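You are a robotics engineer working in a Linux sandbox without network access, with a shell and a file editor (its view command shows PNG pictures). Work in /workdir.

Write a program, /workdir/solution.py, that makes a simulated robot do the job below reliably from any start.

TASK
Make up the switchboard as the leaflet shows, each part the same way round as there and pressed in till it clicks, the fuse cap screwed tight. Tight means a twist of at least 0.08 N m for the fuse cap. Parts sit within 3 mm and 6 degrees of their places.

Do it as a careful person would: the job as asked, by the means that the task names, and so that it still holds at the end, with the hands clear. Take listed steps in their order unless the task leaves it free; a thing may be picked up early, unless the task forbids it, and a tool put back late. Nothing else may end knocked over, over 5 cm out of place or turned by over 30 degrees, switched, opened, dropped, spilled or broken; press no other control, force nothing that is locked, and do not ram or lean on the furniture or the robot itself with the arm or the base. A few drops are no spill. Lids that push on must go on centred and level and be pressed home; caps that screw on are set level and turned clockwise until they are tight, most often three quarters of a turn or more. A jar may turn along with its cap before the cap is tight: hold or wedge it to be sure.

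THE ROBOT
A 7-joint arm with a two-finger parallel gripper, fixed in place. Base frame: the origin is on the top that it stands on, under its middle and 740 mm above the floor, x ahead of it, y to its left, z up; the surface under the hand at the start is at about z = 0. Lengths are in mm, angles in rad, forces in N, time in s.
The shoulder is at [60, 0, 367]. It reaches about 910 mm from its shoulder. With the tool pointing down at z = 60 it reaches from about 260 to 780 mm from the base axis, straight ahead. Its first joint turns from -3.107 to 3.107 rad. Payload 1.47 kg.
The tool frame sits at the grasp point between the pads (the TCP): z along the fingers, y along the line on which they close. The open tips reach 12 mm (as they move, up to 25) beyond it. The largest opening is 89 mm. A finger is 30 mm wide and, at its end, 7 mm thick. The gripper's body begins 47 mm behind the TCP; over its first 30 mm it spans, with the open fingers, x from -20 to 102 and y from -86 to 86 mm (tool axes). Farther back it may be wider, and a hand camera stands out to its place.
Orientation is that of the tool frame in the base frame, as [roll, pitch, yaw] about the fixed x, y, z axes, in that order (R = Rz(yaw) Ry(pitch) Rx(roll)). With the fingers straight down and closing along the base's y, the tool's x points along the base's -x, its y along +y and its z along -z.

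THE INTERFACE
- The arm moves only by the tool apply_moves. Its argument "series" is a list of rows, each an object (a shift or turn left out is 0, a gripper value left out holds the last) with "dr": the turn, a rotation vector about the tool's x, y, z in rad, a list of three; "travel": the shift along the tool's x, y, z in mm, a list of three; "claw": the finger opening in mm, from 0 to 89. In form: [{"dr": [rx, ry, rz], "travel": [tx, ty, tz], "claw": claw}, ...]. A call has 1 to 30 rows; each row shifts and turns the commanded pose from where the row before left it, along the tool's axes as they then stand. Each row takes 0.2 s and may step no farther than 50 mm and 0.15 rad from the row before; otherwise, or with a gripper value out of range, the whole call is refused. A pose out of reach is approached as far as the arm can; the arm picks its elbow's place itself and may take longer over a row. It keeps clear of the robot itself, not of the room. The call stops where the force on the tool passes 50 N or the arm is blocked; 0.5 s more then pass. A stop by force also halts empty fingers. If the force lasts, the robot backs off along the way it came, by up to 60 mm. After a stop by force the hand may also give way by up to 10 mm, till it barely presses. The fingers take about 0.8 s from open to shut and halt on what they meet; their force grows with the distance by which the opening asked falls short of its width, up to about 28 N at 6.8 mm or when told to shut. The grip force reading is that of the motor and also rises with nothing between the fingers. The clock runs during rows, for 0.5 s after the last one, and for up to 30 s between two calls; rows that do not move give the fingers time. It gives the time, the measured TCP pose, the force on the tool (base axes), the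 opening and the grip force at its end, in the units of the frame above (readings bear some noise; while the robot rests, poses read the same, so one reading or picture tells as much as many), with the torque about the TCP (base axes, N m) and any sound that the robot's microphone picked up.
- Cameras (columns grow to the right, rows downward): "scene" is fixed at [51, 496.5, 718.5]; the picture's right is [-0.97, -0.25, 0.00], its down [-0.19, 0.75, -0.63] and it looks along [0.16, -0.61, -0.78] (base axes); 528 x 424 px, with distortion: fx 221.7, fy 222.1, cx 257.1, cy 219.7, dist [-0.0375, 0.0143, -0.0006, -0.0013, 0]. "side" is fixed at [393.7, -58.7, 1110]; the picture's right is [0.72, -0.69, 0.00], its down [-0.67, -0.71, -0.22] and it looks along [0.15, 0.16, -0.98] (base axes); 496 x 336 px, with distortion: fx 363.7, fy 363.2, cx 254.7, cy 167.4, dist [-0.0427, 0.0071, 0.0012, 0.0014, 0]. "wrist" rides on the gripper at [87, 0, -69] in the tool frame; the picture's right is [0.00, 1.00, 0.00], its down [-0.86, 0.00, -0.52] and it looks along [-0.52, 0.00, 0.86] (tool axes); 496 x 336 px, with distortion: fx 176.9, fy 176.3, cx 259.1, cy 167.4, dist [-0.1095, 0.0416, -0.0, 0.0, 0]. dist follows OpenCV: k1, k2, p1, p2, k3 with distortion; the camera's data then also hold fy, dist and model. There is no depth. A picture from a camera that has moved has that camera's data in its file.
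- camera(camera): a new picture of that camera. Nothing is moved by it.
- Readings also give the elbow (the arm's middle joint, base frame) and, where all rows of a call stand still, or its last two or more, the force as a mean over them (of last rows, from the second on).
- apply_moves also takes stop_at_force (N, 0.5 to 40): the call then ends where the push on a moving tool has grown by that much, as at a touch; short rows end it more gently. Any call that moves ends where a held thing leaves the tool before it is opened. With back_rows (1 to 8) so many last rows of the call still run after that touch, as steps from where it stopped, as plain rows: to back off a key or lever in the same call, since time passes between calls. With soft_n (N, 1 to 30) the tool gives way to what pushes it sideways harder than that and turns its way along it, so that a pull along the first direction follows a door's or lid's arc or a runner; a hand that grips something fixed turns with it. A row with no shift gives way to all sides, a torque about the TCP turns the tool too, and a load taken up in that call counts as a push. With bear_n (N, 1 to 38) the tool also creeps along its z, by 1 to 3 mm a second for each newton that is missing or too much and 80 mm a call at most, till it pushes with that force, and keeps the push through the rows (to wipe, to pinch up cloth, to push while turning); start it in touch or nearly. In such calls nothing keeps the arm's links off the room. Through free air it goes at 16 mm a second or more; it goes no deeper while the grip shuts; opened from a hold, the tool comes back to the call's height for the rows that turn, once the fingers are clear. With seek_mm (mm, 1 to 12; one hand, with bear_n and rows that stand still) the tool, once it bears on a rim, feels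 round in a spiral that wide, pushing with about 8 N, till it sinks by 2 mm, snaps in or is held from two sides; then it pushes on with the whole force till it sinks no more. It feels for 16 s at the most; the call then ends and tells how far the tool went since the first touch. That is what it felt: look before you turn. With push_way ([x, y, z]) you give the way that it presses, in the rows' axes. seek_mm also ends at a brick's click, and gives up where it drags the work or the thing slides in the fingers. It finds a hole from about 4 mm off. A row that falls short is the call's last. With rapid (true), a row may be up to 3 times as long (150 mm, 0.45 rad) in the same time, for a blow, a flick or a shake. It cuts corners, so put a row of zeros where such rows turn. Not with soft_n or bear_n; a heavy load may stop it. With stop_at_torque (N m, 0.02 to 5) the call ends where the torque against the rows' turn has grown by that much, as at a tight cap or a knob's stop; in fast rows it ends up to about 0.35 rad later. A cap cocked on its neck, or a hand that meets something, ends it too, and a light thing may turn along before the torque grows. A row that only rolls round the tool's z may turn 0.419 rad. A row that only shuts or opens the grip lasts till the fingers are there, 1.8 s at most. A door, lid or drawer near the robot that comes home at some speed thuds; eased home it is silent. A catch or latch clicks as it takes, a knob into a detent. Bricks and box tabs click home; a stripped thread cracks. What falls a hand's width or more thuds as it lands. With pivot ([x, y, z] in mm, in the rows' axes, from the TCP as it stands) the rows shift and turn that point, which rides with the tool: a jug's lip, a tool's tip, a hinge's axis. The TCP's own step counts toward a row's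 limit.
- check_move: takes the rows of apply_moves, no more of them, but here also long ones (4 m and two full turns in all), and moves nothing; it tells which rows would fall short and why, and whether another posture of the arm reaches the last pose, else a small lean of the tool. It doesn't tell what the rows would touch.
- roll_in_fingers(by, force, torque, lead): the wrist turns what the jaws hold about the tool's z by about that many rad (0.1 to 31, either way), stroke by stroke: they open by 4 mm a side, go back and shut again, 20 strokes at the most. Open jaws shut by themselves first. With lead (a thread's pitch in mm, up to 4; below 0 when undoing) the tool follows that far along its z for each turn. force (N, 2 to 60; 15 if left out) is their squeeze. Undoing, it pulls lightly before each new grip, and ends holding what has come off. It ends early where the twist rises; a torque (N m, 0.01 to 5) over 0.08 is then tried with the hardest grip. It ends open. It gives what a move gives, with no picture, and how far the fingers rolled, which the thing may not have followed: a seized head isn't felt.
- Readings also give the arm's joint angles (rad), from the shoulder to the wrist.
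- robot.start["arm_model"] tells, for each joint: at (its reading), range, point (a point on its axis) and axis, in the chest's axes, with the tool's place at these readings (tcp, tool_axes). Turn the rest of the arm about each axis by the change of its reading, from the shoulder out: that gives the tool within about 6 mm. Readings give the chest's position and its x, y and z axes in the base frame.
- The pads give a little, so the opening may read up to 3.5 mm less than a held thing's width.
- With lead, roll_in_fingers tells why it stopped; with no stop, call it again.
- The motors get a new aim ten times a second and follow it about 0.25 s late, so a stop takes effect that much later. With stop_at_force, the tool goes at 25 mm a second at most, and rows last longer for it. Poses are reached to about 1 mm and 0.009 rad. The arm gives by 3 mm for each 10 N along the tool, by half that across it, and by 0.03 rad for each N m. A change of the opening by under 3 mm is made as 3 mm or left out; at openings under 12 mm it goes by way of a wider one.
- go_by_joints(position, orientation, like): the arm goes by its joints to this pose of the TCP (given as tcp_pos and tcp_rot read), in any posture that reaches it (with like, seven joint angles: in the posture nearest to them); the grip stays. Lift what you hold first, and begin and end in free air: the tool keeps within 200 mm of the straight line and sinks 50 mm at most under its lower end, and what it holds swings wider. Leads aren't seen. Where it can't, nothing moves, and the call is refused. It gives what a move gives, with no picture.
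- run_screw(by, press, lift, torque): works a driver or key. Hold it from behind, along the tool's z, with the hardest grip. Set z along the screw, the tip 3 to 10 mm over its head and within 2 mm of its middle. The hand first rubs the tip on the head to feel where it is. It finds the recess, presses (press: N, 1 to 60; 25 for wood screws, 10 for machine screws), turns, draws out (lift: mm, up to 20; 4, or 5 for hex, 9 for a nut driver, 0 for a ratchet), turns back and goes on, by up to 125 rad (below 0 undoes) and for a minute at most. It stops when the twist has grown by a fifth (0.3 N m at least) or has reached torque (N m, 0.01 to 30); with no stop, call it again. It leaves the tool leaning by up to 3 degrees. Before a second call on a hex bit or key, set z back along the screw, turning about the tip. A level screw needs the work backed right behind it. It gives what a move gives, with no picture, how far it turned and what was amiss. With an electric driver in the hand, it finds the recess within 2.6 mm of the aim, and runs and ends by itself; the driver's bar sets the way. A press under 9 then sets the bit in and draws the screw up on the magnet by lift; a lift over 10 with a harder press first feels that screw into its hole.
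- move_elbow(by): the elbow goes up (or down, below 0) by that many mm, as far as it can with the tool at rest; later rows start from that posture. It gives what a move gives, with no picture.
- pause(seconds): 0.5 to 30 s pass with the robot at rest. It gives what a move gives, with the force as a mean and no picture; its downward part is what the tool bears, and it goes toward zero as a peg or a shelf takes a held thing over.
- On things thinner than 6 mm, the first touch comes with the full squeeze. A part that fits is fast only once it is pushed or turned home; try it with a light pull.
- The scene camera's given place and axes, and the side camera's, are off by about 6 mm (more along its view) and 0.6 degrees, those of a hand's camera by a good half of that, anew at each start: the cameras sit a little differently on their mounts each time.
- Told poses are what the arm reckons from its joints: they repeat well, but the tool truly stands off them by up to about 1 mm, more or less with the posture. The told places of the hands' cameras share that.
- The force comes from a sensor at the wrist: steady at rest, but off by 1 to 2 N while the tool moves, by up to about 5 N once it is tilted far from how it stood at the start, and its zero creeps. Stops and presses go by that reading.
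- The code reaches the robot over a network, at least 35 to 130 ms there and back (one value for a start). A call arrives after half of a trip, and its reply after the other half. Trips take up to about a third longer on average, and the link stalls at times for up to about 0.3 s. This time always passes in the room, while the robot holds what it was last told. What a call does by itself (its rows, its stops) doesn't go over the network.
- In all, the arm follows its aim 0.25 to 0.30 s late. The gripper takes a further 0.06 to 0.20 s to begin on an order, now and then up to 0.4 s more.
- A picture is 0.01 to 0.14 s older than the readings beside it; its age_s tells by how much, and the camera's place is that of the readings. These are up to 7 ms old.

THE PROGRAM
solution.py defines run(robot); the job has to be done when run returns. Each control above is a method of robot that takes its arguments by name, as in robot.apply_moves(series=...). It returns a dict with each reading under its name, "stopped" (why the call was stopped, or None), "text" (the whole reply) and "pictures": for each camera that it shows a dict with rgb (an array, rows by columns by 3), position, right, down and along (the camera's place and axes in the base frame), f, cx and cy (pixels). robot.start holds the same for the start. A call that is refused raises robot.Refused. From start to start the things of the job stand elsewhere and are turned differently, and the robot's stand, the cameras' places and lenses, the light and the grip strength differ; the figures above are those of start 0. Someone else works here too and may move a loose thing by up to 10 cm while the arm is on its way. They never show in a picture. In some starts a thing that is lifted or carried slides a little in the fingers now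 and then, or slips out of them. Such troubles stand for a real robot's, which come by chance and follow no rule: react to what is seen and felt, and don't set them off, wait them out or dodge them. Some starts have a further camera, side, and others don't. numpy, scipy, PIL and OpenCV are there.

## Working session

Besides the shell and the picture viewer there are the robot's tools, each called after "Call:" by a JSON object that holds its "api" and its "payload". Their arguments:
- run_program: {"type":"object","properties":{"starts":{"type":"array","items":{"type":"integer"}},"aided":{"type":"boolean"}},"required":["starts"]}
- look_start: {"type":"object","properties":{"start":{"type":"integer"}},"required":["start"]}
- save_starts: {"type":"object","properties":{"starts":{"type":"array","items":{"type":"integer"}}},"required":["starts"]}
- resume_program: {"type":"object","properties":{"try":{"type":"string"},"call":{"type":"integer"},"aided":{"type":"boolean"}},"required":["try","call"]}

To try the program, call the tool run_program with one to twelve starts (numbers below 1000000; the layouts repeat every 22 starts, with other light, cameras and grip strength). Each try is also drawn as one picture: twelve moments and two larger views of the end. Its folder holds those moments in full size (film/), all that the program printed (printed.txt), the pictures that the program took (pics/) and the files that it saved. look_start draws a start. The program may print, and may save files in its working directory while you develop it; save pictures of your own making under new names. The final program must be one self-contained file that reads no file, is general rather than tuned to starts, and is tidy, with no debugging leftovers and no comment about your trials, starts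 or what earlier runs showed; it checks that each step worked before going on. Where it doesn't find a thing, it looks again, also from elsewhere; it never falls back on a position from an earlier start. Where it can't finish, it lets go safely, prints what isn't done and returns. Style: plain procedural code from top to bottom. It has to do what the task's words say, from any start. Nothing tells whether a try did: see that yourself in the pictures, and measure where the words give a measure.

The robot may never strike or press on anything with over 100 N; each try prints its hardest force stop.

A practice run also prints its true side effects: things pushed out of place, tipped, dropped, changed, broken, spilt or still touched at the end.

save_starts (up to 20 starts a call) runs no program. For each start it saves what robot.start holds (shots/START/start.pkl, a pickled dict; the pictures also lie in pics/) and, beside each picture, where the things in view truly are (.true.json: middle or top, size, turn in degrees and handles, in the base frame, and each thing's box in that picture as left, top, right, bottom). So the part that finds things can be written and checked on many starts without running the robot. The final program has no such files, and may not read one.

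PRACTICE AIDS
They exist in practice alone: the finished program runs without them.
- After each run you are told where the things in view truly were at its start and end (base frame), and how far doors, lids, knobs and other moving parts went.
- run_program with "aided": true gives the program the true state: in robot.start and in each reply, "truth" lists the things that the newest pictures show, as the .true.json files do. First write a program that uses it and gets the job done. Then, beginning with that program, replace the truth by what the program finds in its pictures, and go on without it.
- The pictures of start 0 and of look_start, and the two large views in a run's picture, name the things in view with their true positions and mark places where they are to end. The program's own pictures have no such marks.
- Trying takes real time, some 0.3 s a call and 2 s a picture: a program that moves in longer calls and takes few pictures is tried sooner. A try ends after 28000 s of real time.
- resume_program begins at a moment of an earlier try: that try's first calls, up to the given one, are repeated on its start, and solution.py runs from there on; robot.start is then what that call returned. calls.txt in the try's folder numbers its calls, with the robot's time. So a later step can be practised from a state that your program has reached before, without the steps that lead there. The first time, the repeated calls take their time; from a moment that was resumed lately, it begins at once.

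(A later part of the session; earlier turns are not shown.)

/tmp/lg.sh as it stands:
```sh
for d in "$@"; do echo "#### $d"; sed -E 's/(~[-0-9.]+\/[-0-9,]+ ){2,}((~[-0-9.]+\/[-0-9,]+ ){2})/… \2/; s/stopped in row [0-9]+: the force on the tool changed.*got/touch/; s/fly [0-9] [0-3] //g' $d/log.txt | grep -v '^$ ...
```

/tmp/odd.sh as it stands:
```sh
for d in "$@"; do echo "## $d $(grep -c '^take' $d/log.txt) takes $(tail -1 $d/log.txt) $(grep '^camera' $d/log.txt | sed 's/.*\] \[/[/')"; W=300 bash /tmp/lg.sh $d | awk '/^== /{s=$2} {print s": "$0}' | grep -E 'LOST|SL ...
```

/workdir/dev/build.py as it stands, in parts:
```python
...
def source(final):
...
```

```bash
cd /workdir; C=220 bash /tmp/odd.sh runs/034_*; for s in 88 89; do W=220 bash /tmp/lg.sh runs/034_start$s | awk '/^== 15/{p=1} p' ; done
```

```text
## runs/034_start88 23 takes END t=1089 real 1582 [0.96 1.   1.04] 19
0: #12 inspect neutral bar {}
5: thumb lift 1.1
14: thumb lift 1.0
15: #61 grip 0.52 0.52 SLID [-2.2 -0.1  3.1] [-0. -2. -0.] floor 7.0 probe 8.5 True thumb 6.0 drag [-3.4  2.5  0.9] stopped in row 2: it sank and bears again, or is held from two sides; the commanded pose is now the meas
## runs/034_start89 25 takes END t=1131 real 1565 [1.   0.96 0.94] 19
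9: thumb lift 1.3
== 15 face plate t=803.2 real 1059
#58 #59 board 0.95 [ 1.  -0.2] 0.04     
take face plate fit cost 2.3 lean 0 open 38
#60 face plate scatter 0 share 0.93
grasp True [-0.   0.1 -0.2] 21.6 of 21.5
#61 grip 0.52 0.52 SLID [-2.2 -0.1  3.1] [-0. -2. -0.] floor 7.0 probe 8.5 True thumb 6.0 drag [-3.4  2.5  0.9] stopped in row 2: it sank and bears again, or is held from two sides; the commanded pose is now the measured
thumb lift -0.5
== 16 fuse t=854.0 real 1153
take fuse fit cost -0.3 lean 0 open 23
#62 inspect fuse {'fuse': 1.85}
    moved 0.2 0.2° t0
grasp True [-0.   0.1  0.2] 6.4 of 6.0
#63 grip 0.41 0.44  [ 0.1 -0.1 -0. ] [ 0.  2. -0.] board 0.79 [1.1 0.1] -0.01 floor -1.5 probe 22.3 True seek 0.2 [0.3 0.2] ~1.6/-1,-1,4 ~1.4/-3,-2,9 no click
== 17 knob t=882.0 real 1218
#64 #65 inspect knob {'knob': 1.64}
    moved 0.8 4.8° t0
take knob stage 0 cost 1.8 lean 18 open 46
#66 inspect knob {'knob': 1.6}
    moved 0.2 5.3° t0
grasp True [ 0.1 -0.4 -0.1] 29.6 of 29.6
#67 grip 0.61 0.61  [ 1.1  0.8 -1.6] [ 0.  1. -0.] set down [-0.6  0.1 -0.1] touch
#68 inspect knob {'knob': 1.69}
    moved 0.5 7.3° t0
take knob fit cost -0.3 lean 0 open 57
#69 inspect knob {'knob': 1.75}
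    moved 1.1 3.3° t0
grasp True [ 0.1  0.5 -0. ] 30.1 of 29.6
#70 grip 0.55 0.58  [-0.  -0.4  1.2] [-2.  4. -0.] board 0.91 [0.5 0.9] -0.07 floor -1.5 probe 7.2 True seek 2.0 [ 0.1 -0.7] thumb 1.7 … ~4.2/-6,-2,17 ~3.2/-5,-2,18 click
thumb lift 0.2
== 18 fuse cap t=956.5 real 1333
#71 #72 inspect fuse cap {'fuse cap': 1.72}
    moved 0.7 6.3° t0
take fuse cap stage 0 cost 3.6 lean 36 open 24
#73 inspect fuse cap {'fuse cap': 1.75}
    moved 0.1 5.6° t0
grasp True [-0.2 -0.4  0.3] 18.9 of 18.8
#74 grip 0.78 0.79  [-0.3  0.  -0.1] [0. 0. 0.] set down [ 0.8 -0.5 -0.2] touch
#75 inspect fuse cap {'fuse cap': 1.78}
    moved 0.7 3.1° t0
take fuse cap fit cost -0.2 lean 0 open 46
#76 inspect fuse cap {'fuse cap': 1.74}
    moved 0.5 2.5° t0
grasp True [-0.   0.  -0.3] 18.9 of 18.8
#77 grip 0.48 0.52  [ 0.8 -0.2 -0. ] [ 0.  3. -0.] board 0.74 [1.2 0.5] 0.02 floor -1.0 probe 3.0 True rolled 12.008 [431.1 248.5 105.4]
[stop: the twist at the wrist rose to the torque asked for] rolled 12.024999999999999 [430.9 248.8 105.3]
END t=1089 real 1582
== 15 face plate t=848.8 real 1073
#59 #60 board 0.93 [1.1 0.6] 0.01     
take face plate fit cost 2.3 lean 0 open 38
#61 face plate scatter 0 share 1.00
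grasp True [-0.2 -0.2 -0.7] 21.3 of 21.5
#62 grip 0.87 0.87  [-0.2 -0.1  0.3] [ 0.  0. -0.] floor 8.0 probe 8.6 True thumb 1.1 … ~3.7/-6,2,20 ~2.8/-7,1,23 click
thumb lift -0.2
== 16 fuse t=897.3 real 1152
take fuse fit cost -0.3 lean 0 open 23
#63 inspect fuse {'fuse': 1.88}
    moved 0.3 0.1° t0
grasp True [-0.   0.5 -0.9] 6.5 of 6.0
#64 grip 0.46 0.55  [ 0.5 -0.6 -0.1] [-0.  2. -0.] board 0.73 [1.4 1.1] -0.08 floor 0.0 probe 21.5 True seek -0.1 [0.3 0.5] no click
== 17 knob t=924.7 real 1209
#65 #66 inspect knob {'knob': 1.74}
    moved 0.7 7.1° t0
take knob stage 0 cost 1.9 lean 18 open 57
#67 inspect knob {'knob': 1.69}
    moved 0.6 4.6° t0
#68 #69 inspect knob {'knob': 1.73}
    moved 0.5 6.6° t0
take knob stage 0 cost 1.9 lean 18 open 57
#70 inspect knob {'knob': 1.67}
    moved 0.4 3.9° t0
#71 #72 inspect knob {'knob': 1.73}
    moved 0.4 6.7° t0
take knob stage 0 cost 1.9 lean 18 open 57
#73 inspect knob {'knob': 1.68}
    moved 0.4 3.7° t0
grasp True [-0.2 -0.3 -0.6] 30.0 of 29.6
fly 2 -3 #74 grip 0.45 0.54  [-1.9  0.6  1.3] [ 0. -2. -0.] set down [0.5 0.2 0.2] touch
#75 inspect knob {'knob': 1.71}
    moved 1.0 6.2° t0
take knob fit cost -0.3 lean 0 open 57
#76 inspect knob {'knob': 1.72}
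    moved 0.7 0.2° t0
grasp True [ 0.1 -0.8  0.3] 30.0 of 29.6
#77 grip 0.40 0.56  [-0.7  0.7  2.1] [-1.  4.  0.] board 0.84 [0.8 1.2] -0.11 floor -1.5 probe 2.4 False thumb 1.9 … ~4.2/-6,2,17 ~3.3/-6,2,19 click
thumb lift 0.3
== 18 fuse cap t=1040.0 real 1392
take fuse cap fit cost -0.2 lean 0 open 46
#78 inspect fuse cap {'fuse cap': 1.73}
    moved 0.9 1.0° t0
grasp True [-0.4 -0.4 -1.1] 18.8 of 18.8
#79 grip 0.73 0.79  [-2.4  0.3  2.8] [ 0.  2. -0.] board 0.69 [1.3 1.2] -0.06 floor 0.0 probe 2.3 True rolled 12.008 [480.5 -58.7 104.2]
[stop: the twist at the wrist rose to the torque asked for] rolled 12.357 [480.9 -58.7 104. ]
END t=1131 real 1565
```

View /workdir/runs/034_start88/film.png

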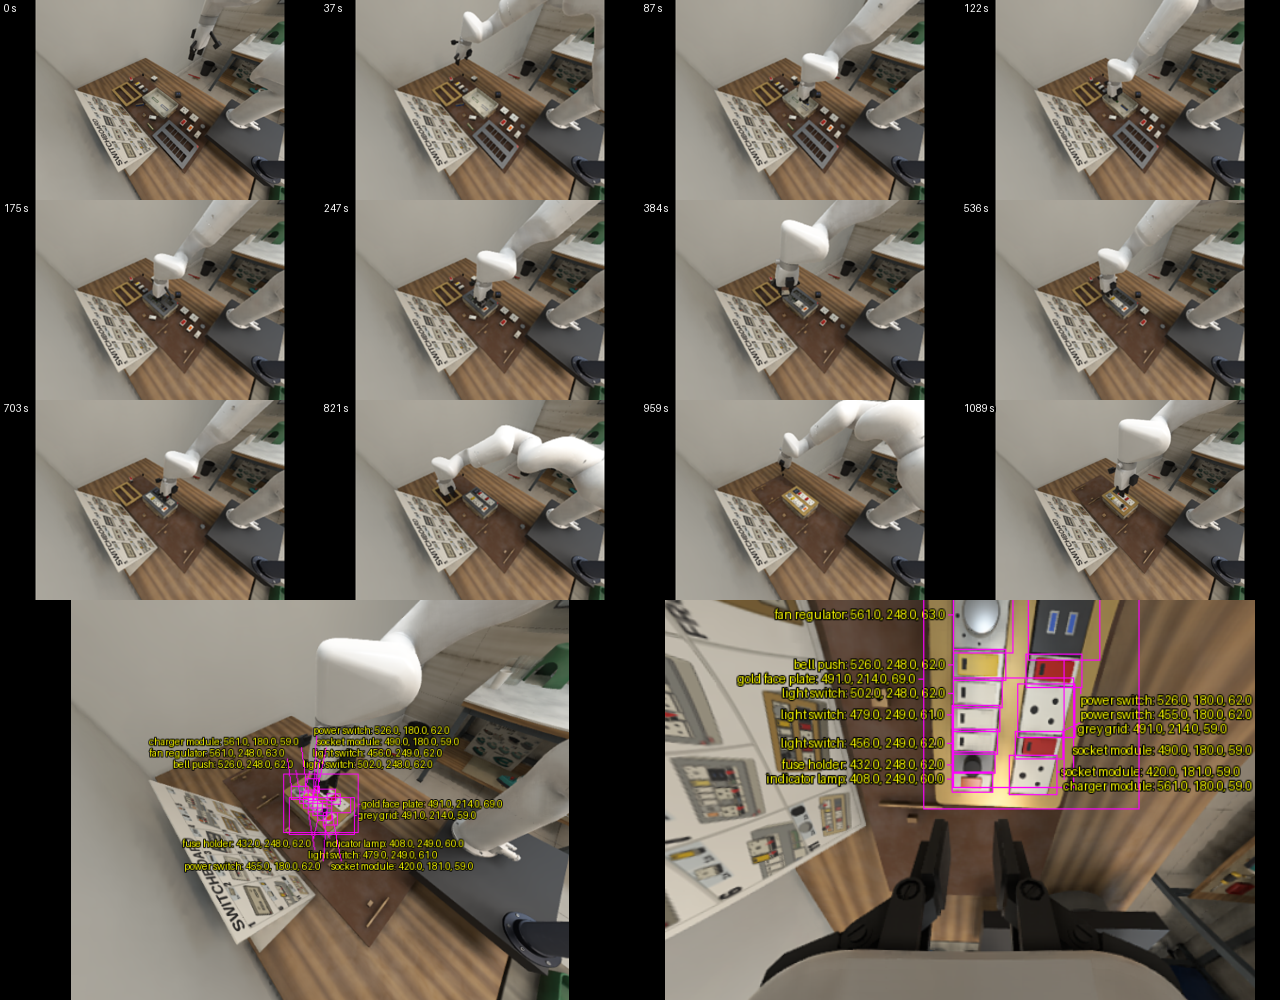

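```bash
cd /workdir; cat dev/build.py; python3 - <<'E'
import sys; sys.path.insert(0,'dev')
from build import source
s=source(True); open('/tmp/final.py','w').write(s)
L=s.split('\n'); import collections
print(len(L),len(s),[ (n,sum(len(l)>n for l in L)) for n in (100,110,120,130,140,150)])
E
python3 -c "import black" ; python3 -c "import pyflakes"; python3 -c "import yapf"; python3 -c "import pycodestyle"; cat dev/p2_camera.py
```

```text
import glob,sys
def source(final):
    out=[]
    for f in sorted(glob.glob('/workdir/dev/p[0-9]_*.py')):
        for l in open(f).read().rstrip('\n').split('\n'):
            if l.endswith('  # dev'):
                if not final: out.append(l)
            elif l.endswith('  # final'):
                if final: out.append(l[:-9])
            else: out.append(l)
        out.append('')
    s='\n'.join(out)
    return s if final else s+open('/workdir/dev/hooks.py').read()
if __name__=='__main__':
    s=source('final' in sys.argv)+(open('/workdir/dev/extra.py').read() if 'extra' in sys.argv else ''); compile(s,'s','exec'); open('/workdir/solution.py','w').write(s); print(s.count('\n'),'lines')
1820 92161 [(100, 233), (110, 137), (120, 72), (130, 25), (140, 5), (150, 1)]

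# ---------------------------------------------------------------- pictures

SIZE = (544, 368)
CAMERA = {'error': np.zeros(6)}


def learn_camera(picture, rgb):
    """Notes the lens, how far dim pictures must be brightened, and the colour cast on the hand's grey body."""
    lens = np.array([[picture['f'], 0, picture['cx']], [0, picture['fy'], picture['cy']], [0, 0, 1]])
    ideal = np.array([[picture['f'], 0, SIZE[0] / 2], [0, picture['f'], SIZE[1] / 2], [0, 0, 1]])
    shadows, middle = np.percentile(rgb.mean(2), (5, 50)).tolist()
    boost = max(1., 75 / (middle - shadows))
    black = max(0., 24 - shadows * boost)
    cast = (np.median(rgb[305:330, 200:320].reshape(-1, 3), 0) * boost + black) / (138, 133, 123)
    CAMERA.update(f=picture['f'], boost=boost, black=black, cast=cast / cast.mean(),
                  map=cv2.initUndistortRectifyMap(lens, np.array(picture['dist'], float), None, ideal, SIZE, cv2.CV_32FC1))


def view_from(picture, tool, opening):
    """A wrist picture without its lens distortion, and a mask of what the hand leaves free."""
    rgb = np.asarray(picture['rgb'], np.float32)
    if 'map' not in CAMERA:
        learn_camera(picture, rgb)
    u, v = CAMERA['map']
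    rgb = rgb * CAMERA['boost'] + CAMERA['black']
    axes = Rotation.from_matrix(np.array([picture['right'], picture['down'], picture['along']]).T).as_matrix()
    view = {'rgb': cv2.remap(rgb, u, v, cv2.INTER_CUBIC, borderMode=cv2.BORDER_REPLICATE),
            'told': (np.array(picture['position'], float), axes), 'hand': fingers(tool, opening),
            'inside': (u > 1) & (v > 1) & (u < rgb.shape[1] - 2) & (v < 280)}
    view['free'] = view['inside'] & ~ndimage.binary_dilation(trace(eye_of(view), view['hand'])[1], iterations=6)
    return view


def eye_of(view, error=None):
    """The camera's pose, corrected for how it sits on its mount."""
    error = CAMERA['error'] if error is None else error
    return chain(view['told'], (error[:3], turn(error[3:] / 100)))


def project(eye, points):
    local = (points - eye[0]) @ eye[1]
    return local[..., :2] * (CAMERA['f'] / np.maximum(local[..., 2:], 5)) + np.array(SIZE) / 2


def pixels(image, spots):
    """The nearest pixels; the picture's border stands for all that lies outside."""
    return image[np.clip(spots[..., 1] + .5, 0, SIZE[1] - 1).astype(int), np.clip(spots[..., 0] + .5, 0, SIZE[0] - 1).astype(int)]


def trace(eye, things, window=(0, 0, *SIZE), fine=1):
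    """Draws (name, pose) pairs into a window of the picture.

    Gives each pixel's inverse depth and face number (0 for none), and each face's stuff and thing.
    """
    x, y = (((np.arange(window[k] * fine, window[k + 2] * fine, dtype=np.float32) + .5) / fine - .5 - SIZE[k] / 2) / CAMERA['f']
            for k in (0, 1))
    near, faces, stuffs, owners = np.zeros((len(y), len(x)), np.float32), np.zeros((len(y), len(x)), np.int32), [STUFF['wood']], [-1]
    for owner, (name, pose) in enumerate(things):
        own = chain(inverse(pose), eye)
        for piece in SHAPES[name]:
            normals, offsets = planes_of(piece)
            gaps = offsets - normals @ own[0]
            corners = (corners_of(piece) - own[0]) @ own[1]
            spots = corners[:, :2] / np.maximum(corners[:, 2:], .01)
            cols, rows = (slice(*np.searchsorted(axis, (spots[:, k].min(), spots[:, k].max()))) for k, axis in enumerate((x, y)))
            front = gaps < 0
            if not front.any() or not near[rows, cols].size or corners[:, 2].max() < 0:
                continue
            a, b, c = (normals @ own[1] / (gaps[:, None] + 1e-9)).T.astype(np.float32)[..., None, None]
            meets = a * x[cols] + (b * y[rows, None] + c)
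            first = meets[front].min(0)
            hit = (first > meets[~front].max(0)) & (first > near[rows, cols])
            near[rows, cols][hit] = first[hit]
            faces[rows, cols][hit] = len(stuffs) + meets[front][:, hit].argmin(0)
            stuffs += list(STUFF[piece[0]] + slant_of(normals[front] @ pose[1][2]))
            owners += [owner] * front.sum()
    return near, faces, np.array(stuffs), np.array(owners)


def find_edges(view, eye, edges, reach, sign):
    """Looks across each model edge for the strongest step; sign 1 wants the solid brighter, 0 takes any step."""
    spots = project(eye, edges[:, :3])
    along = project(eye, edges[:, :3] + edges[:, 6:9]) - spots
    along /= np.linalg.norm(along, axis=1)[:, None] + 1e-9
    across = np.c_[along[:, 1], -along[:, 0]]
    across *= np.sign((across * (project(eye, edges[:, :3] + edges[:, 3:6]) - spots)).sum(1))[:, None]
    steps = np.arange(-reach - 1.25, reach + 1.26, .25)
    line = spots[:, None] + across[:, None] * steps[:, None]
    profile = sum(cv2.remap(view['rgb'], (line + k * along[:, None]).astype(np.float32), None, cv2.INTER_CUBIC) for k in (-1, 0, 1)) / 3
    change = profile[:, :-6] - profile[:, 6:]
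    strength = sign * change.sum(2) / 1.7 if sign else np.linalg.norm(change, axis=2)
    steps, rows = steps[3:-3], np.arange(len(edges))
    peaks = (strength[:, 1:-1] >= strength[:, :-2]) & (strength[:, 1:-1] >= strength[:, 2:])
    best = (peaks * strength[:, 1:-1] * np.exp(-.7 * (steps[1:-1] / reach) ** 2)).argmax(1) + 1
    before, peak, after = (strength[rows, best + k] for k in (-1, 0, 1))
    offset = steps[best] + .125 * np.clip((after - before) / (2 * peak - before - after + 1e-9), -2, 2)
    return spots + across * offset[:, None], across, (peak > 7) & peaks[rows, best - 1] & pixels(view['free'], spots)


def fit_edges(views, things, reaches, play, calibrate=False):
    """Moves things, given as (edges, pose, sign), till their edges lie on those in the views.

    play tells how far each thing may shift and turn (in 0.01 rad) along and about its own axes.
    Returns the poses and the share of edge points that were found in their places.
    """
    edges = [np.c_[rows, np.cross(UP, rows[:, 3:6])] for rows, _, _ in things]
    spring = 1 / np.r_[np.tile(play, len(things)), [5, 5, 5, 1, 1, 1] if calibrate else []]
    state = np.zeros(len(spring))

    def unpack(state):
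        poses = [chain(pose, (s[:3], turn(s[3:] / 100))) for (_, pose, _), s in zip(things, state.reshape(-1, 6))]
        return poses, [eye_of(view, CAMERA['error'] + (state[-6:] if calibrate else 0)) for view in views]

    def misses(state, found):
        poses, eyes = unpack(state)
        return np.concatenate([((project(eyes[v], carry(poses[t], points)) - spots) * across).sum(1)
                               for v, t, points, spots, across in found])

    for reach in reaches:
        poses, eyes = unpack(state)
        found, sought = [], 0
        for (v, view), (t, pose) in itertools.product(enumerate(views), enumerate(poses)):
            rows = np.c_[carry(pose, edges[t][:, :3]), edges[t][:, 3:6] @ pose[1].T, edges[t][:, 6:] @ pose[1].T]
            sight = eyes[v][0] - rows[:, :3]
            clear = (sight @ pose[1][:, 2] > .55 * np.linalg.norm(sight, axis=1)) & pixels(view['free'], project(eyes[v], rows[:, :3]))
            clear &= ((sight * rows[:, 3:6]).sum(1) < 0) | (things[t][2] <= 0)
            if clear.any():
                spots, across, good = find_edges(view, eyes[v], rows[clear], reach, things[t][2])
                found.append((v, t, edges[t][clear][good, :3], spots[good], across[good]))
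                sought += clear.sum()
        if sum(len(points) for _, _, points, _, _ in found) < 8:
            return poses, 0.
        for _ in range(3):
            miss = misses(state, found)
            slopes = np.array([(misses(state + .01 * unit, found) - miss) / .01 for unit in np.eye(len(state))])
            weighted = slopes / (1 + (4 * miss / reach) ** 2)
            state -= np.linalg.solve(weighted @ slopes.T + np.diag(spring ** 2), weighted @ miss + spring ** 2 * state)
    share = (abs(misses(state, found)) < .7).sum() / sought
    poses, _ = unpack(state)
    if calibrate:
        CAMERA['error'] = CAMERA['error'] + state[-6:]
    return poses, share
Traceback (most recent call last):
  File "<string>", line 1, in <module>
    import black
ModuleNotFoundError: No module named 'black'
Traceback (most recent call last):
  File "<string>", line 1, in <module>
    import pyflakes
ModuleNotFoundError: No module named 'pyflakes'
Traceback (most recent call last):
  File "<string>", line 1, in <module>
    import yapf
ModuleNotFoundError: No module named 'yapf'
Traceback (most recent call last):
  File "<string>", line 1, in <module>
    import pycodestyle
ModuleNotFoundError: No module named 'pycodestyle'
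```

Call:
{"api": "run_program", "payload": {"starts": [90,91,92,93,94,95,96,97,98,99,122,128]}}

```text
start 90: the program ran to its end; ended at 1104 s after 773 calls; force stops 0; side effects: none; picture: runs/035_start90/film.png
truly, at the start (base frame, mm): neutral bar middle [573.0, 47.0, 21.0], turned 18.0 degrees; earth bar middle [639.0, -109.0, 21.0], turned -84.0 degrees; grey grid middle [407.0, 146.0, 26.0], turned -45.0 degrees; indicator lamp middle [310.0, 71.0, 29.0], turned -45.0 degrees; fuse holder middle [618.0, -238.0, 30.0], turned -45.0 degrees; light switch middle [385.0, -4.0, 30.0], turned -45.0 degrees; light switch middle [232.0, 160.0, 30.0], turned -1.0 degrees; light switch middle [655.0, -275.0, 30.0], turned -45.0 degrees; bell push middle [693.0, -313.0, 30.0], turned -45.0 degrees; fan regulator middle [390.0, -223.0, 20.0], turned 69.0 degrees; socket module middle [326.0, -56.0, 28.0], turned -45.0 degrees; socket module middle [607.0, -476.0, 16.0], turned 51.0 degrees; charger module middle [459.0, -312.0, 16.0], turned -163.0 degrees; power switch middle [550.0, -17.0, 30.0], turned 27.0 degrees; power switch middle [756.0, -398.0, 30.0], turned 22.0 degrees; gold face plate middle [768.0, -215.0, 28.0], turned -45.0 degrees
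truly, at the end (base frame, mm): earth bar middle [534.0, -160.0, 25.0], turned -45.0 degrees; grey grid middle [498.0, -124.0, 59.0], turned -45.0 degrees; indicator lamp middle [465.0, -42.0, 61.0], turned -45.0 degrees; fuse holder middle [481.0, -59.0, 62.0], turned -45.0 degrees; light switch middle [515.0, -92.0, 62.0], turned -45.0 degrees; light switch middle [531.0, -108.0, 62.0], turned -45.0 degrees; light switch middle [498.0, -75.0, 61.0], turned -45.0 degrees; bell push middle [547.0, -125.0, 62.0], turned -45.0 degrees; fan regulator middle [572.0, -150.0, 63.0], turned -45.0 degrees; socket module middle [425.0, -98.0, 59.0], turned -46.0 degrees; socket module middle [474.0, -148.0, 59.0], turned -45.0 degrees; charger module middle [524.0, -198.0, 59.0], turned 135.0 degrees; power switch middle [450.0, -123.0, 61.0], turned -44.0 degrees; power switch middle [499.0, -173.0, 62.0], turned -45.0 degrees; gold face plate middle [498.0, -124.0, 69.0], turned -45.0 degrees; fuse cap middle [481.0, -59.0, 85.0], turned 88.0 degrees
fitted 19

start 91: the program ran to its end; ended at 1224 s after 801 calls; force stops 0; side effects: none; picture: runs/035_start91/film.png
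truly, at the start (base frame, mm): neutral bar middle [393.0, -289.0, 21.0], turned 83.0 degrees; earth bar middle [412.0, -431.0, 21.0], turned -92.0 degrees; grey grid middle [391.0, -85.0, 26.0], turned -90.0 degrees; indicator lamp middle [282.0, -51.0, 29.0], turned 28.0 degrees; fuse holder middle [269.0, -505.0, 30.0], turned -90.0 degrees; light switch middle [269.0, -175.0, 30.0], turned -90.0 degrees; light switch middle [278.0, 12.0, 30.0], turned 26.0 degrees; light switch middle [269.0, -558.0, 30.0], turned -90.0 degrees; bell push middle [261.0, -648.0, 30.0], turned -31.0 degrees; fan regulator middle [191.0, -93.0, 32.0], turned -90.0 degrees; socket module middle [191.0, -170.0, 28.0], turned -90.0 degrees; socket module middle [101.0, -626.0, 16.0], turned -143.0 degrees; charger module middle [150.0, -386.0, 28.0], turned -99.0 degrees; power switch middle [269.0, -122.0, 30.0], turned -90.0 degrees; power switch middle [257.0, -739.0, 18.0], turned 90.0 degrees; gold face plate middle [391.0, -595.0, 28.0], turned -90.0 degrees
truly, at the end (base frame, mm): neutral bar middle [265.0, -290.0, 25.0], turned 90.0 degrees; earth bar middle [264.0, -390.0, 25.0], turned -90.0 degrees; grey grid middle [264.0, -340.0, 59.0], turned -90.0 degrees; indicator lamp middle [299.0, -258.0, 61.0], turned -90.0 degrees; fuse holder middle [299.0, -282.0, 62.0], turned -90.0 degrees; light switch middle [299.0, -329.0, 62.0], turned -90.0 degrees; light switch middle [299.0, -352.0, 62.0], turned -90.0 degrees; light switch middle [299.0, -305.0, 62.0], turned -90.0 degrees; bell push middle [299.0, -376.0, 61.0], turned -90.0 degrees; fan regulator middle [298.0, -411.0, 63.0], turned -90.0 degrees; socket module middle [230.0, -340.0, 59.0], turned -90.0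 degrees; socket module middle [231.0, -270.0, 59.0], turned -90.0 degrees; charger module middle [230.0, -411.0, 59.0], turned -90.0 degrees; power switch middle [231.0, -305.0, 61.0], turned -90.0 degrees; power switch middle [230.0, -375.0, 62.0], turned -90.0 degrees; gold face plate middle [264.0, -340.0, 69.0], turned -90.0 degrees
fitted 19

start 92: the program ran to its end; ended at 1109 s after 784 calls; force stops 0; side effects: none; picture: runs/035_start92/film.png
truly, at the start (base frame, mm): neutral bar middle [566.0, 19.0, 21.0], turned 162.0 degrees; earth bar middle [639.0, -82.0, 21.0], turned -45.0 degrees; grey grid middle [407.0, 146.0, 26.0], turned -45.0 degrees; indicator lamp middle [310.0, 71.0, 29.0], turned -45.0 degrees; fuse holder middle [665.0, -40.0, 30.0], turned -103.0 degrees; light switch middle [385.0, -4.0, 30.0], turned -45.0 degrees; light switch middle [272.0, 108.0, 30.0], turned -45.0 degrees; light switch middle [641.0, -256.0, 30.0], turned 19.0 degrees; bell push middle [693.0, -313.0, 30.0], turned -45.0 degrees; fan regulator middle [272.0, -1.0, 32.0], turned -45.0 degrees; socket module middle [326.0, -56.0, 28.0], turned -45.0 degrees; socket module middle [536.0, -387.0, 16.0], turned 58.0 degrees; charger module middle [566.0, -296.0, 28.0], turned -45.0 degrees; power switch middle [347.0, 33.0, 30.0], turned -45.0 degrees; power switch middle [731.0, -366.0, 30.0], turned 43.0 degrees; gold face plate middle [768.0, -215.0, 28.0], turned -45.0 degrees
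truly, at the end (base frame, mm): neutral bar middle [463.0, -89.0, 25.0], turned 135.0 degrees; earth bar middle [533.0, -160.0, 25.0], turned -45.0 degrees; grey grid middle [498.0, -125.0, 59.0], turned -45.0 degrees; indicator lamp middle [465.0, -42.0, 60.0], turned -45.0 degrees; fuse holder middle [481.0, -59.0, 61.0], turned -45.0 degrees; light switch middle [515.0, -92.0, 62.0], turned -45.0 degrees; light switch middle [531.0, -109.0, 62.0], turned -46.0 degrees; light switch middle [498.0, -75.0, 61.0], turned -45.0 degrees; bell push middle [547.0, -126.0, 61.0], turned -45.0 degrees; fan regulator middle [572.0, -151.0, 63.0], turned -45.0 degrees; socket module middle [425.0, -98.0, 59.0], turned -46.0 degrees; socket module middle [474.0, -149.0, 59.0], turned -46.0 degrees; charger module middle [524.0, -199.0, 59.0], turned -45.0 degrees; power switch middle [449.0, -123.0, 61.0], turned -45.0 degrees; power switch middle [499.0, -174.0, 62.0], turned -45.0 degrees; gold face plate middle [498.0, -125.0, 69.0], turned -46.0 degrees
fitted 19

start 93: the program ran to its end; ended at 1283 s after 797 calls; force stops 0; side effects: none; picture: runs/035_start93/film.png
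truly, at the start (base frame, mm): neutral bar middle [689.0, -63.0, 21.0], turned -63.0 degrees; earth bar middle [639.0, -82.0, 21.0], turned -45.0 degrees; grey grid middle [407.0, 146.0, 26.0], turned -45.0 degrees; indicator lamp middle [310.0, 71.0, 29.0], turned -45.0 degrees; fuse holder middle [525.0, 23.0, 30.0], turned 130.0 degrees; light switch middle [385.0, -4.0, 30.0], turned -45.0 degrees; light switch middle [228.0, 184.0, 25.0], turned -138.0 degrees; light switch middle [635.0, -272.0, 30.0], turned -6.0 degrees; bell push middle [693.0, -313.0, 30.0], turned -45.0 degrees; fan regulator middle [363.0, -186.0, 26.0], turned -144.0 degrees; socket module middle [326.0, -56.0, 28.0], turned -45.0 degrees; socket module middle [604.0, -354.0, 28.0], turned -126.0 degrees; charger module middle [441.0, -280.0, 16.0], turned 113.0 degrees; power switch middle [347.0, 33.0, 30.0], turned -45.0 degrees; power switch middle [769.0, -376.0, 30.0], turned -154.0 degrees; gold face plate middle [768.0, -215.0, 28.0], turned -45.0 degrees
truly, at the end (base frame, mm): neutral bar middle [463.0, -90.0, 25.0], turned -45.0 degrees; earth bar middle [534.0, -161.0, 25.0], turned -45.0 degrees; grey grid middle [498.0, -125.0, 59.0], turned -45.0 degrees; indicator lamp middle [464.0, -43.0, 61.0], turned -45.0 degrees; fuse holder middle [481.0, -60.0, 62.0], turned 135.0 degrees; light switch middle [514.0, -93.0, 61.0], turned -45.0 degrees; light switch middle [531.0, -109.0, 62.0], turned -45.0 degrees; light switch middle [497.0, -76.0, 62.0], turned -45.0 degrees; bell push middle [547.0, -126.0, 62.0], turned -45.0 degrees; fan regulator middle [572.0, -151.0, 63.0], turned -45.0 degrees; socket module middle [424.0, -99.0, 59.0], turned -45.0 degrees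; socket module middle [474.0, -149.0, 59.0], turned -45.0 degrees; charger module middle [524.0, -199.0, 59.0], turned 135.0 degrees; power switch middle [449.0, -124.0, 62.0], turned -45.0 degrees; power switch middle [499.0, -174.0, 62.0], turned -45.0 degrees; gold face plate middle [498.0, -125.0, 69.0], turned -45.0 degrees
fitted 19

start 94: the program ran to its end; ended at 1093 s after 747 calls; force stops 0; side effects: none; picture: runs/035_start94/film.png
truly, at the start (base frame, mm): neutral bar middle [547.0, -13.0, 21.0], turned 170.0 degrees; earth bar middle [646.0, -93.0, 21.0], turned 147.0 degrees; grey grid middle [407.0, 146.0, 26.0], turned -45.0 degrees; indicator lamp middle [310.0, 71.0, 29.0], turned -45.0 degrees; fuse holder middle [674.0, -30.0, 30.0], turned 35.0 degrees; light switch middle [385.0, -4.0, 30.0], turned -45.0 degrees; light switch middle [272.0, 108.0, 30.0], turned -45.0 degrees; light switch middle [655.0, -275.0, 30.0], turned -45.0 degrees; bell push middle [693.0, -313.0, 30.0], turned -45.0 degrees; fan regulator middle [382.0, -236.0, 20.0], turned 156.0 degrees; socket module middle [311.0, -25.0, 28.0], turned 129.0 degrees; socket module middle [547.0, -414.0, 16.0], turned 111.0 degrees; charger module middle [505.0, -331.0, 22.0], turned 6.0 degrees; power switch middle [347.0, 33.0, 30.0], turned -45.0 degrees; power switch middle [730.0, -350.0, 30.0], turned -45.0 degrees; gold face plate middle [768.0, -215.0, 28.0], turned -45.0 degrees
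truly, at the end (base frame, mm): neutral bar middle [463.0, -89.0, 25.0], turned 135.0 degrees; earth bar middle [533.0, -160.0, 25.0], turned 135.0 degrees; grey grid middle [498.0, -124.0, 59.0], turned -45.0 degrees; indicator lamp middle [464.0, -42.0, 61.0], turned -45.0 degrees; fuse holder middle [481.0, -59.0, 61.0], turned -45.0 degrees; light switch middle [514.0, -92.0, 62.0], turned -45.0 degrees; light switch middle [531.0, -108.0, 62.0], turned -45.0 degrees; light switch middle [497.0, -75.0, 62.0], turned -45.0 degrees; bell push middle [547.0, -125.0, 62.0], turned -45.0 degrees; fan regulator middle [572.0, -150.0, 63.0], turned -45.0 degrees; socket module middle [474.0, -148.0, 59.0], turned -45.0 degrees; socket module middle [424.0, -98.0, 59.0], turned -45.0 degrees; charger module middle [524.0, -198.0, 59.0], turned -45.0 degrees; power switch middle [449.0, -123.0, 62.0], turned -45.0 degrees; power switch middle [499.0, -173.0, 61.0], turned -45.0 degrees; gold face plate middle [498.0, -124.0, 69.0], turned -45.0 degrees
fitted 19

start 95: the program ran to its end; ended at 1131 s after 773 calls; force stops 0; side effects: none; picture: runs/035_start95/film.png
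truly, at the start (base frame, mm): neutral bar middle [698.0, -52.0, 21.0], turned 140.0 degrees; earth bar middle [556.0, 42.0, 21.0], turned 141.0 degrees; grey grid middle [407.0, 146.0, 26.0], turned -45.0 degrees; indicator lamp middle [310.0, 71.0, 29.0], turned -45.0 degrees; fuse holder middle [607.0, -252.0, 30.0], turned 55.0 degrees; light switch middle [385.0, -4.0, 30.0], turned -45.0 degrees; light switch middle [272.0, 108.0, 30.0], turned -45.0 degrees; light switch middle [655.0, -275.0, 30.0], turned -45.0 degrees; bell push middle [693.0, -313.0, 30.0], turned -45.0 degrees; fan regulator middle [272.0, -1.0, 32.0], turned -45.0 degrees; socket module middle [354.0, -206.0, 16.0], turned 41.0 degrees; socket module middle [621.0, -351.0, 28.0], turned -45.0 degrees; charger module middle [402.0, -271.0, 16.0], turned -117.0 degrees; power switch middle [347.0, 33.0, 30.0], turned -45.0 degrees; power switch middle [759.0, -378.0, 30.0], turned -14.0 degrees; gold face plate middle [768.0, -215.0, 28.0], turned -45.0 degrees
truly, at the end (base frame, mm): neutral bar middle [463.0, -89.0, 25.0], turned 135.0 degrees; earth bar middle [533.0, -160.0, 25.0], turned 135.0 degrees; grey grid middle [498.0, -125.0, 59.0], turned -45.0 degrees; indicator lamp middle [465.0, -42.0, 61.0], turned -45.0 degrees; fuse holder middle [481.0, -59.0, 61.0], turned -45.0 degrees; light switch middle [514.0, -92.0, 62.0], turned -45.0 degrees; light switch middle [531.0, -109.0, 61.0], turned -45.0 degrees; light switch middle [498.0, -75.0, 61.0], turned -45.0 degrees; bell push middle [547.0, -125.0, 62.0], turned -45.0 degrees; fan regulator middle [572.0, -151.0, 63.0], turned -45.0 degrees; socket module middle [474.0, -149.0, 59.0], turned -45.0 degrees;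 socket module middle [424.0, -98.0, 59.0], turned -45.0 degrees; charger module middle [523.0, -199.0, 59.0], turned -45.0 degrees; power switch middle [449.0, -123.0, 62.0], turned -45.0 degrees; power switch middle [499.0, -173.0, 62.0], turned -45.0 degrees; gold face plate middle [498.0, -125.0, 69.0], turned -45.0 degrees
fitted 19

start 96: the program ran to its end; ended at 1167 s after 825 calls; force stops 0; side effects: none; picture: runs/035_start96/film.png
truly, at the start (base frame, mm): neutral bar middle [437.0, 387.0, 21.0], turned 52.0 degrees; earth bar middle [567.0, 322.0, 21.0], turned 2.0 degrees; grey grid middle [235.0, 341.0, 26.0], turned 0.0 degrees; indicator lamp middle [219.0, 219.0, 29.0], turned 0.0 degrees; fuse holder middle [655.0, 219.0, 30.0], turned 0.0 degrees; light switch middle [335.0, 234.0, 30.0], turned 87.0 degrees; light switch middle [166.0, 219.0, 30.0], turned 0.0 degrees; light switch middle [531.0, 367.0, 30.0], turned -128.0 degrees; bell push middle [728.0, 215.0, 30.0], turned 120.0 degrees; fan regulator middle [243.0, 141.0, 32.0], turned 0.0 degrees; socket module middle [332.0, 149.0, 28.0], turned 78.0 degrees; socket module middle [797.0, 74.0, 21.0], turned 165.0 degrees; charger module middle [624.0, 76.0, 16.0], turned 88.0 degrees; power switch middle [272.0, 219.0, 30.0], turned 0.0 degrees; power switch middle [862.0, 240.0, 30.0], turned 91.0 degrees; gold face plate middle [745.0, 341.0, 28.0], turned 0.0 degrees
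truly, at the end (base frame, mm): neutral bar middle [441.0, 214.0, 25.0], turned 0.0 degrees; earth bar middle [541.0, 214.0, 25.0], turned 0.0 degrees; grey grid middle [491.0, 214.0, 59.0], turned 0.0 degrees; indicator lamp middle [408.0, 248.0, 61.0], turned 0.0 degrees; fuse holder middle [432.0, 248.0, 61.0], turned 0.0 degrees; light switch middle [502.0, 248.0, 62.0], turned 0.0 degrees; light switch middle [455.0, 248.0, 62.0], turned 0.0 degrees; light switch middle [479.0, 248.0, 62.0], turned -1.0 degrees; bell push middle [526.0, 248.0, 61.0], turned 0.0 degrees; fan regulator middle [561.0, 248.0, 63.0], turned 0.0 degrees; socket module middle [420.0, 180.0, 59.0], turned 0.0 degrees; socket module middle [491.0, 180.0, 59.0], turned 0.0 degrees; charger module middle [561.0, 180.0, 59.0], turned 0.0 degrees; power switch middle [456.0, 179.0, 62.0], turned 1.0 degrees; power switch middle [526.0, 179.0, 61.0], turned 0.0 degrees; gold face plate middle [491.0, 214.0, 69.0], turned 0.0 degrees
fitted 19

start 97: the program ran to its end; ended at 1267 s after 829 calls; force stops 0; side effects: none; picture: runs/035_start97/film.png
truly, at the start (base frame, mm): neutral bar middle [448.0, 90.0, 21.0], turned -22.0 degrees; earth bar middle [614.0, -22.0, 21.0], turned -130.0 degrees; grey grid middle [337.0, 216.0, 26.0], turned -45.0 degrees; indicator lamp middle [239.0, 141.0, 29.0], turned -45.0 degrees; fuse holder middle [547.0, -167.0, 30.0], turned -45.0 degrees; light switch middle [305.0, 56.0, 30.0], turned 170.0 degrees; light switch middle [202.0, 179.0, 30.0], turned -45.0 degrees; light switch middle [585.0, -204.0, 30.0], turned -45.0 degrees; bell push middle [622.0, -242.0, 30.0], turned -45.0 degrees; fan regulator middle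 [201.0, 69.0, 32.0], turned -45.0 degrees; socket module middle [255.0, 15.0, 28.0], turned -45.0 degrees; socket module middle [552.0, -370.0, 22.0], turned 56.0 degrees; charger module middle [361.0, -231.0, 16.0], turned -177.0 degrees; power switch middle [276.0, 104.0, 30.0], turned -45.0 degrees; power switch middle [714.0, -343.0, 24.0], turned -102.0 degrees; gold face plate middle [697.0, -144.0, 28.0], turned -45.0 degrees
truly, at the end (base frame, mm): neutral bar middle [392.0, -19.0, 25.0], turned -45.0 degrees; earth bar middle [463.0, -90.0, 25.0], turned -45.0 degrees; grey grid middle [427.0, -54.0, 59.0], turned -45.0 degrees; indicator lamp middle [394.0, 28.0, 61.0], turned -45.0 degrees; fuse holder middle [410.0, 11.0, 61.0], turned -45.0 degrees; light switch middle [443.0, -22.0, 61.0], turned -45.0 degrees; light switch middle [460.0, -38.0, 62.0], turned -45.0 degrees; light switch middle [427.0, -5.0, 61.0], turned -45.0 degrees; bell push middle [477.0, -55.0, 61.0], turned -45.0 degrees; fan regulator middle [501.0, -80.0, 63.0], turned -45.0 degrees; socket module middle [354.0, -28.0, 59.0], turned -45.0 degrees; socket module middle [404.0, -79.0, 59.0], turned -45.0 degrees; charger module middle [453.0, -128.0, 59.0], turned 135.0 degrees; power switch middle [379.0, -53.0, 62.0], turned -46.0 degrees; power switch middle [428.0, -103.0, 61.0], turned -45.0 degrees; gold face plate middle [427.0, -54.0, 69.0], turned -45.0 degrees
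fitted 19

start 98: the program ran to its end; ended at 1237 s after 803 calls; force stops 0; side effects: none; picture: runs/035_start98/film.png
truly, at the start (base frame, mm): neutral bar middle [492.0, 55.0, 21.0], turned 146.0 degrees; earth bar middle [581.0, 3.0, 21.0], turned -23.0 degrees; grey grid middle [337.0, 216.0, 26.0], turned -45.0 degrees; indicator lamp middle [239.0, 141.0, 29.0], turned -45.0 degrees; fuse holder middle [547.0, -167.0, 30.0], turned -45.0 degrees; light switch middle [314.0, 66.0, 30.0], turned -45.0 degrees; light switch middle [202.0, 179.0, 30.0], turned -45.0 degrees; light switch middle [600.0, 47.0, 30.0], turned -137.0 degrees; bell push middle [585.0, -225.0, 30.0], turned -153.0 degrees; fan regulator middle [318.0, -136.0, 26.0], turned 142.0 degrees; socket module middle [255.0, 15.0, 28.0], turned -45.0 degrees; socket module middle [653.0, -401.0, 24.0], turned 100.0 degrees; charger module middle [488.0, -211.0, 28.0], turned -116.0 degrees; power switch middle [276.0, 104.0, 30.0], turned -45.0 degrees; power switch middle [663.0, -313.0, 30.0], turned 88.0 degrees; gold face plate middle [697.0, -144.0, 28.0], turned -45.0 degrees
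truly, at the end (base frame, mm): neutral bar middle [393.0, -19.0, 25.0], turned 135.0 degrees; earth bar middle [463.0, -89.0, 25.0], turned -45.0 degrees; grey grid middle [428.0, -54.0, 59.0], turned -45.0 degrees; indicator lamp middle [394.0, 29.0, 60.0], turned -45.0 degrees; fuse holder middle [411.0, 12.0, 61.0], turned 135.0 degrees; light switch middle [427.0, -5.0, 62.0], turned -45.0 degrees; light switch middle [461.0, -38.0, 61.0], turned -45.0 degrees; light switch middle [444.0, -22.0, 62.0], turned -45.0 degrees; bell push middle [477.0, -55.0, 62.0], turned -45.0 degrees; fan regulator middle [502.0, -80.0, 63.0], turned -45.0 degrees; socket module middle [354.0, -28.0, 59.0], turned -45.0 degrees; socket module middle [404.0, -78.0, 59.0], turned -45.0 degrees; charger module middle [453.0, -128.0, 59.0], turned 135.0 degrees; power switch middle [428.0, -103.0, 62.0], turned -45.0 degrees; power switch middle [379.0, -53.0, 62.0], turned -45.0 degrees; gold face plate middle [428.0, -54.0, 69.0], turned -45.0 degrees
fitted 19

start 99: the program ran to its end; ended at 1474 s after 924 calls; force stops 0; side effects: none; picture: runs/035_start99/film.png
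truly, at the start (base frame, mm): neutral bar middle [387.0, -401.0, 21.0], turned -28.0 degrees; earth bar middle [443.0, -407.0, 21.0], turned 74.0 degrees; grey grid middle [391.0, -85.0, 26.0], turned -90.0 degrees; indicator lamp middle [273.0, 93.0, 22.0], turned 170.0 degrees; fuse holder middle [269.0, -505.0, 30.0], turned -90.0 degrees; light switch middle [269.0, -175.0, 30.0], turned -90.0 degrees; light switch middle [269.0, -16.0, 30.0], turned -90.0 degrees; light switch middle [269.0, -558.0, 30.0], turned -90.0 degrees; bell push middle [272.0, -647.0, 30.0], turned -26.0 degrees; fan regulator middle [199.0, -176.0, 32.0], turned 53.0 degrees; socket module middle [101.0, -390.0, 16.0], turned 134.0 degrees; socket module middle [120.0, -547.0, 16.0], turned 73.0 degrees; charger module middle [116.0, -297.0, 16.0], turned -4.0 degrees; power switch middle [269.0, -122.0, 30.0], turned -90.0 degrees; power switch middle [219.0, -773.0, 11.0], turned 32.0 degrees; gold face plate middle [391.0, -595.0, 28.0], turned -90.0 degrees
truly, at the end (base frame, mm): neutral bar middle [265.0, -290.0, 25.0], turned -91.0 degrees; earth bar middle [264.0, -390.0, 25.0], turned 90.0 degrees; grey grid middle [264.0, -340.0, 59.0], turned -90.0 degrees; indicator lamp middle [299.0, -258.0, 61.0], turned 90.0 degrees; fuse holder middle [299.0, -282.0, 62.0], turned -90.0 degrees; light switch middle [299.0, -329.0, 61.0], turned -91.0 degrees; light switch middle [299.0, -352.0, 61.0], turned -90.0 degrees; light switch middle [299.0, -305.0, 62.0], turned -91.0 degrees; bell push middle [299.0, -376.0, 61.0], turned -90.0 degrees; fan regulator middle [298.0, -411.0, 63.0], turned -90.0 degrees; socket module middle [230.0, -340.0, 59.0], turned -90.0 degrees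; socket module middle [231.0, -270.0, 59.0], turned -90.0 degrees; charger module middle [230.0, -411.0, 59.0], turned -91.0 degrees; power switch middle [231.0, -305.0, 62.0], turned -90.0 degrees; power switch middle [230.0, -375.0, 62.0], turned -90.0 degrees; gold face plate middle [264.0, -340.0, 69.0], turned -91.0 degrees
fitted 19

start 122: the program ran to its end; ended at 1246 s after 790 calls; force stops 0; side effects: none; picture: runs/035_start122/film.png
truly, at the start (base frame, mm): neutral bar middle [403.0, -418.0, 21.0], turned 107.0 degrees; earth bar middle [150.0, -260.0, 21.0], turned 67.0 degrees; grey grid middle [615.0, -391.0, 26.0], turned 180.0 degrees; indicator lamp middle [631.0, -269.0, 29.0], turned 180.0 degrees; fuse holder middle [195.0, -269.0, 30.0], turned 180.0 degrees; light switch middle [525.0, -269.0, 30.0], turned 180.0 degrees; light switch middle [684.0, -269.0, 30.0], turned 180.0 degrees; light switch middle [283.0, -434.0, 30.0], turned 107.0 degrees; bell push middle [-18.0, -250.0, 30.0], turned 159.0 degrees; fan regulator middle [607.0, -191.0, 32.0], turned 180.0 degrees; socket module middle [396.0, -120.0, 16.0], turned -120.0 degrees; socket module middle [60.0, -196.0, 28.0], turned -67.0 degrees; charger module middle [296.0, -105.0, 16.0], turned -162.0 degrees; power switch middle [578.0, -269.0, 30.0], turned 180.0 degrees; power switch middle [71.0, -258.0, 30.0], turned -109.0 degrees; gold face plate middle [105.0, -391.0, 28.0], turned 180.0 degrees
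truly, at the end (base frame, mm): neutral bar middle [411.0, -265.0, 25.0], turned 0.0 degrees; earth bar middle [311.0, -265.0, 25.0], turned 180.0 degrees; grey grid middle [361.0, -265.0, 59.0], turned -180.0 degrees; indicator lamp middle [443.0, -299.0, 61.0], turned 180.0 degrees; fuse holder middle [420.0, -299.0, 61.0], turned -180.0 degrees; light switch middle [396.0, -299.0, 61.0], turned -180.0 degrees; light switch middle [349.0, -299.0, 61.0], turned -180.0 degrees; light switch middle [373.0, -299.0, 61.0], turned -180.0 degrees; bell push middle [326.0, -299.0, 62.0], turned -180.0 degrees; fan regulator middle [290.0, -299.0, 63.0], turned -180.0 degrees; socket module middle [431.0, -231.0, 59.0], turned 180.0 degrees; socket module middle [361.0, -231.0, 59.0], turned -180.0 degrees; charger module middle [290.0, -231.0, 59.0], turned -180.0 degrees; power switch middle [396.0, -231.0, 62.0], turned -180.0 degrees; power switch middle [325.0, -231.0, 62.0], turned 180.0 degrees; gold face plate middle [361.0, -265.0, 69.0], turned 180.0 degrees
Stopped: the fuse cap did not go home. Not fitted: fuse cap.
fitted 18

start 128: the program ran to its end; ended at 1199 s after 794 calls; force stops 0; side effects: none; picture: runs/035_start128/film.png
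truly, at the start (base frame, mm): neutral bar middle [554.0, -41.0, 21.0], turned -51.0 degrees; earth bar middle [598.0, 40.0, 21.0], turned -41.0 degrees; grey grid middle [372.0, 181.0, 26.0], turned -45.0 degrees; indicator lamp middle [274.0, 106.0, 29.0], turned -45.0 degrees; fuse holder middle [558.0, -206.0, 30.0], turned -145.0 degrees; light switch middle [519.0, 89.0, 30.0], turned 33.0 degrees; light switch middle [237.0, 144.0, 30.0], turned -45.0 degrees; light switch middle [620.0, -240.0, 30.0], turned -45.0 degrees; bell push middle [658.0, -277.0, 30.0], turned -45.0 degrees; fan regulator middle [236.0, 34.0, 32.0], turned -45.0 degrees; socket module middle [291.0, -21.0, 28.0], turned -45.0 degrees; socket module middle [524.0, -390.0, 16.0], turned 152.0 degrees; charger module middle [499.0, -310.0, 24.0], turned -90.0 degrees; power switch middle [312.0, 69.0, 30.0], turned -45.0 degrees; power switch middle [716.0, -342.0, 30.0], turned 137.0 degrees; gold face plate middle [733.0, -180.0, 28.0], turned -45.0 degrees
truly, at the end (base frame, mm): neutral bar middle [427.0, -54.0, 25.0], turned -45.0 degrees; earth bar middle [498.0, -124.0, 25.0], turned -45.0 degrees; grey grid middle [462.0, -89.0, 59.0], turned -45.0 degrees; indicator lamp middle [428.0, -7.0, 61.0], turned -44.0 degrees; fuse holder middle [445.0, -23.0, 62.0], turned 135.0 degrees; light switch middle [478.0, -57.0, 62.0], turned -45.0 degrees; light switch middle [495.0, -73.0, 62.0], turned -45.0 degrees; light switch middle [462.0, -40.0, 61.0], turned -46.0 degrees; bell push middle [512.0, -90.0, 61.0], turned -45.0 degrees; fan regulator middle [536.0, -115.0, 63.0], turned -45.0 degrees; socket module middle [438.0, -113.0, 59.0], turned -45.0 degrees; socket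 module middle [388.0, -63.0, 59.0], turned -45.0 degrees; charger module middle [488.0, -163.0, 59.0], turned -45.0 degrees; power switch middle [414.0, -88.0, 61.0], turned -45.0 degrees; power switch middle [464.0, -138.0, 62.0], turned -45.0 degrees; gold face plate middle [462.0, -89.0, 69.0], turned -45.0 degrees
fitted 19
```

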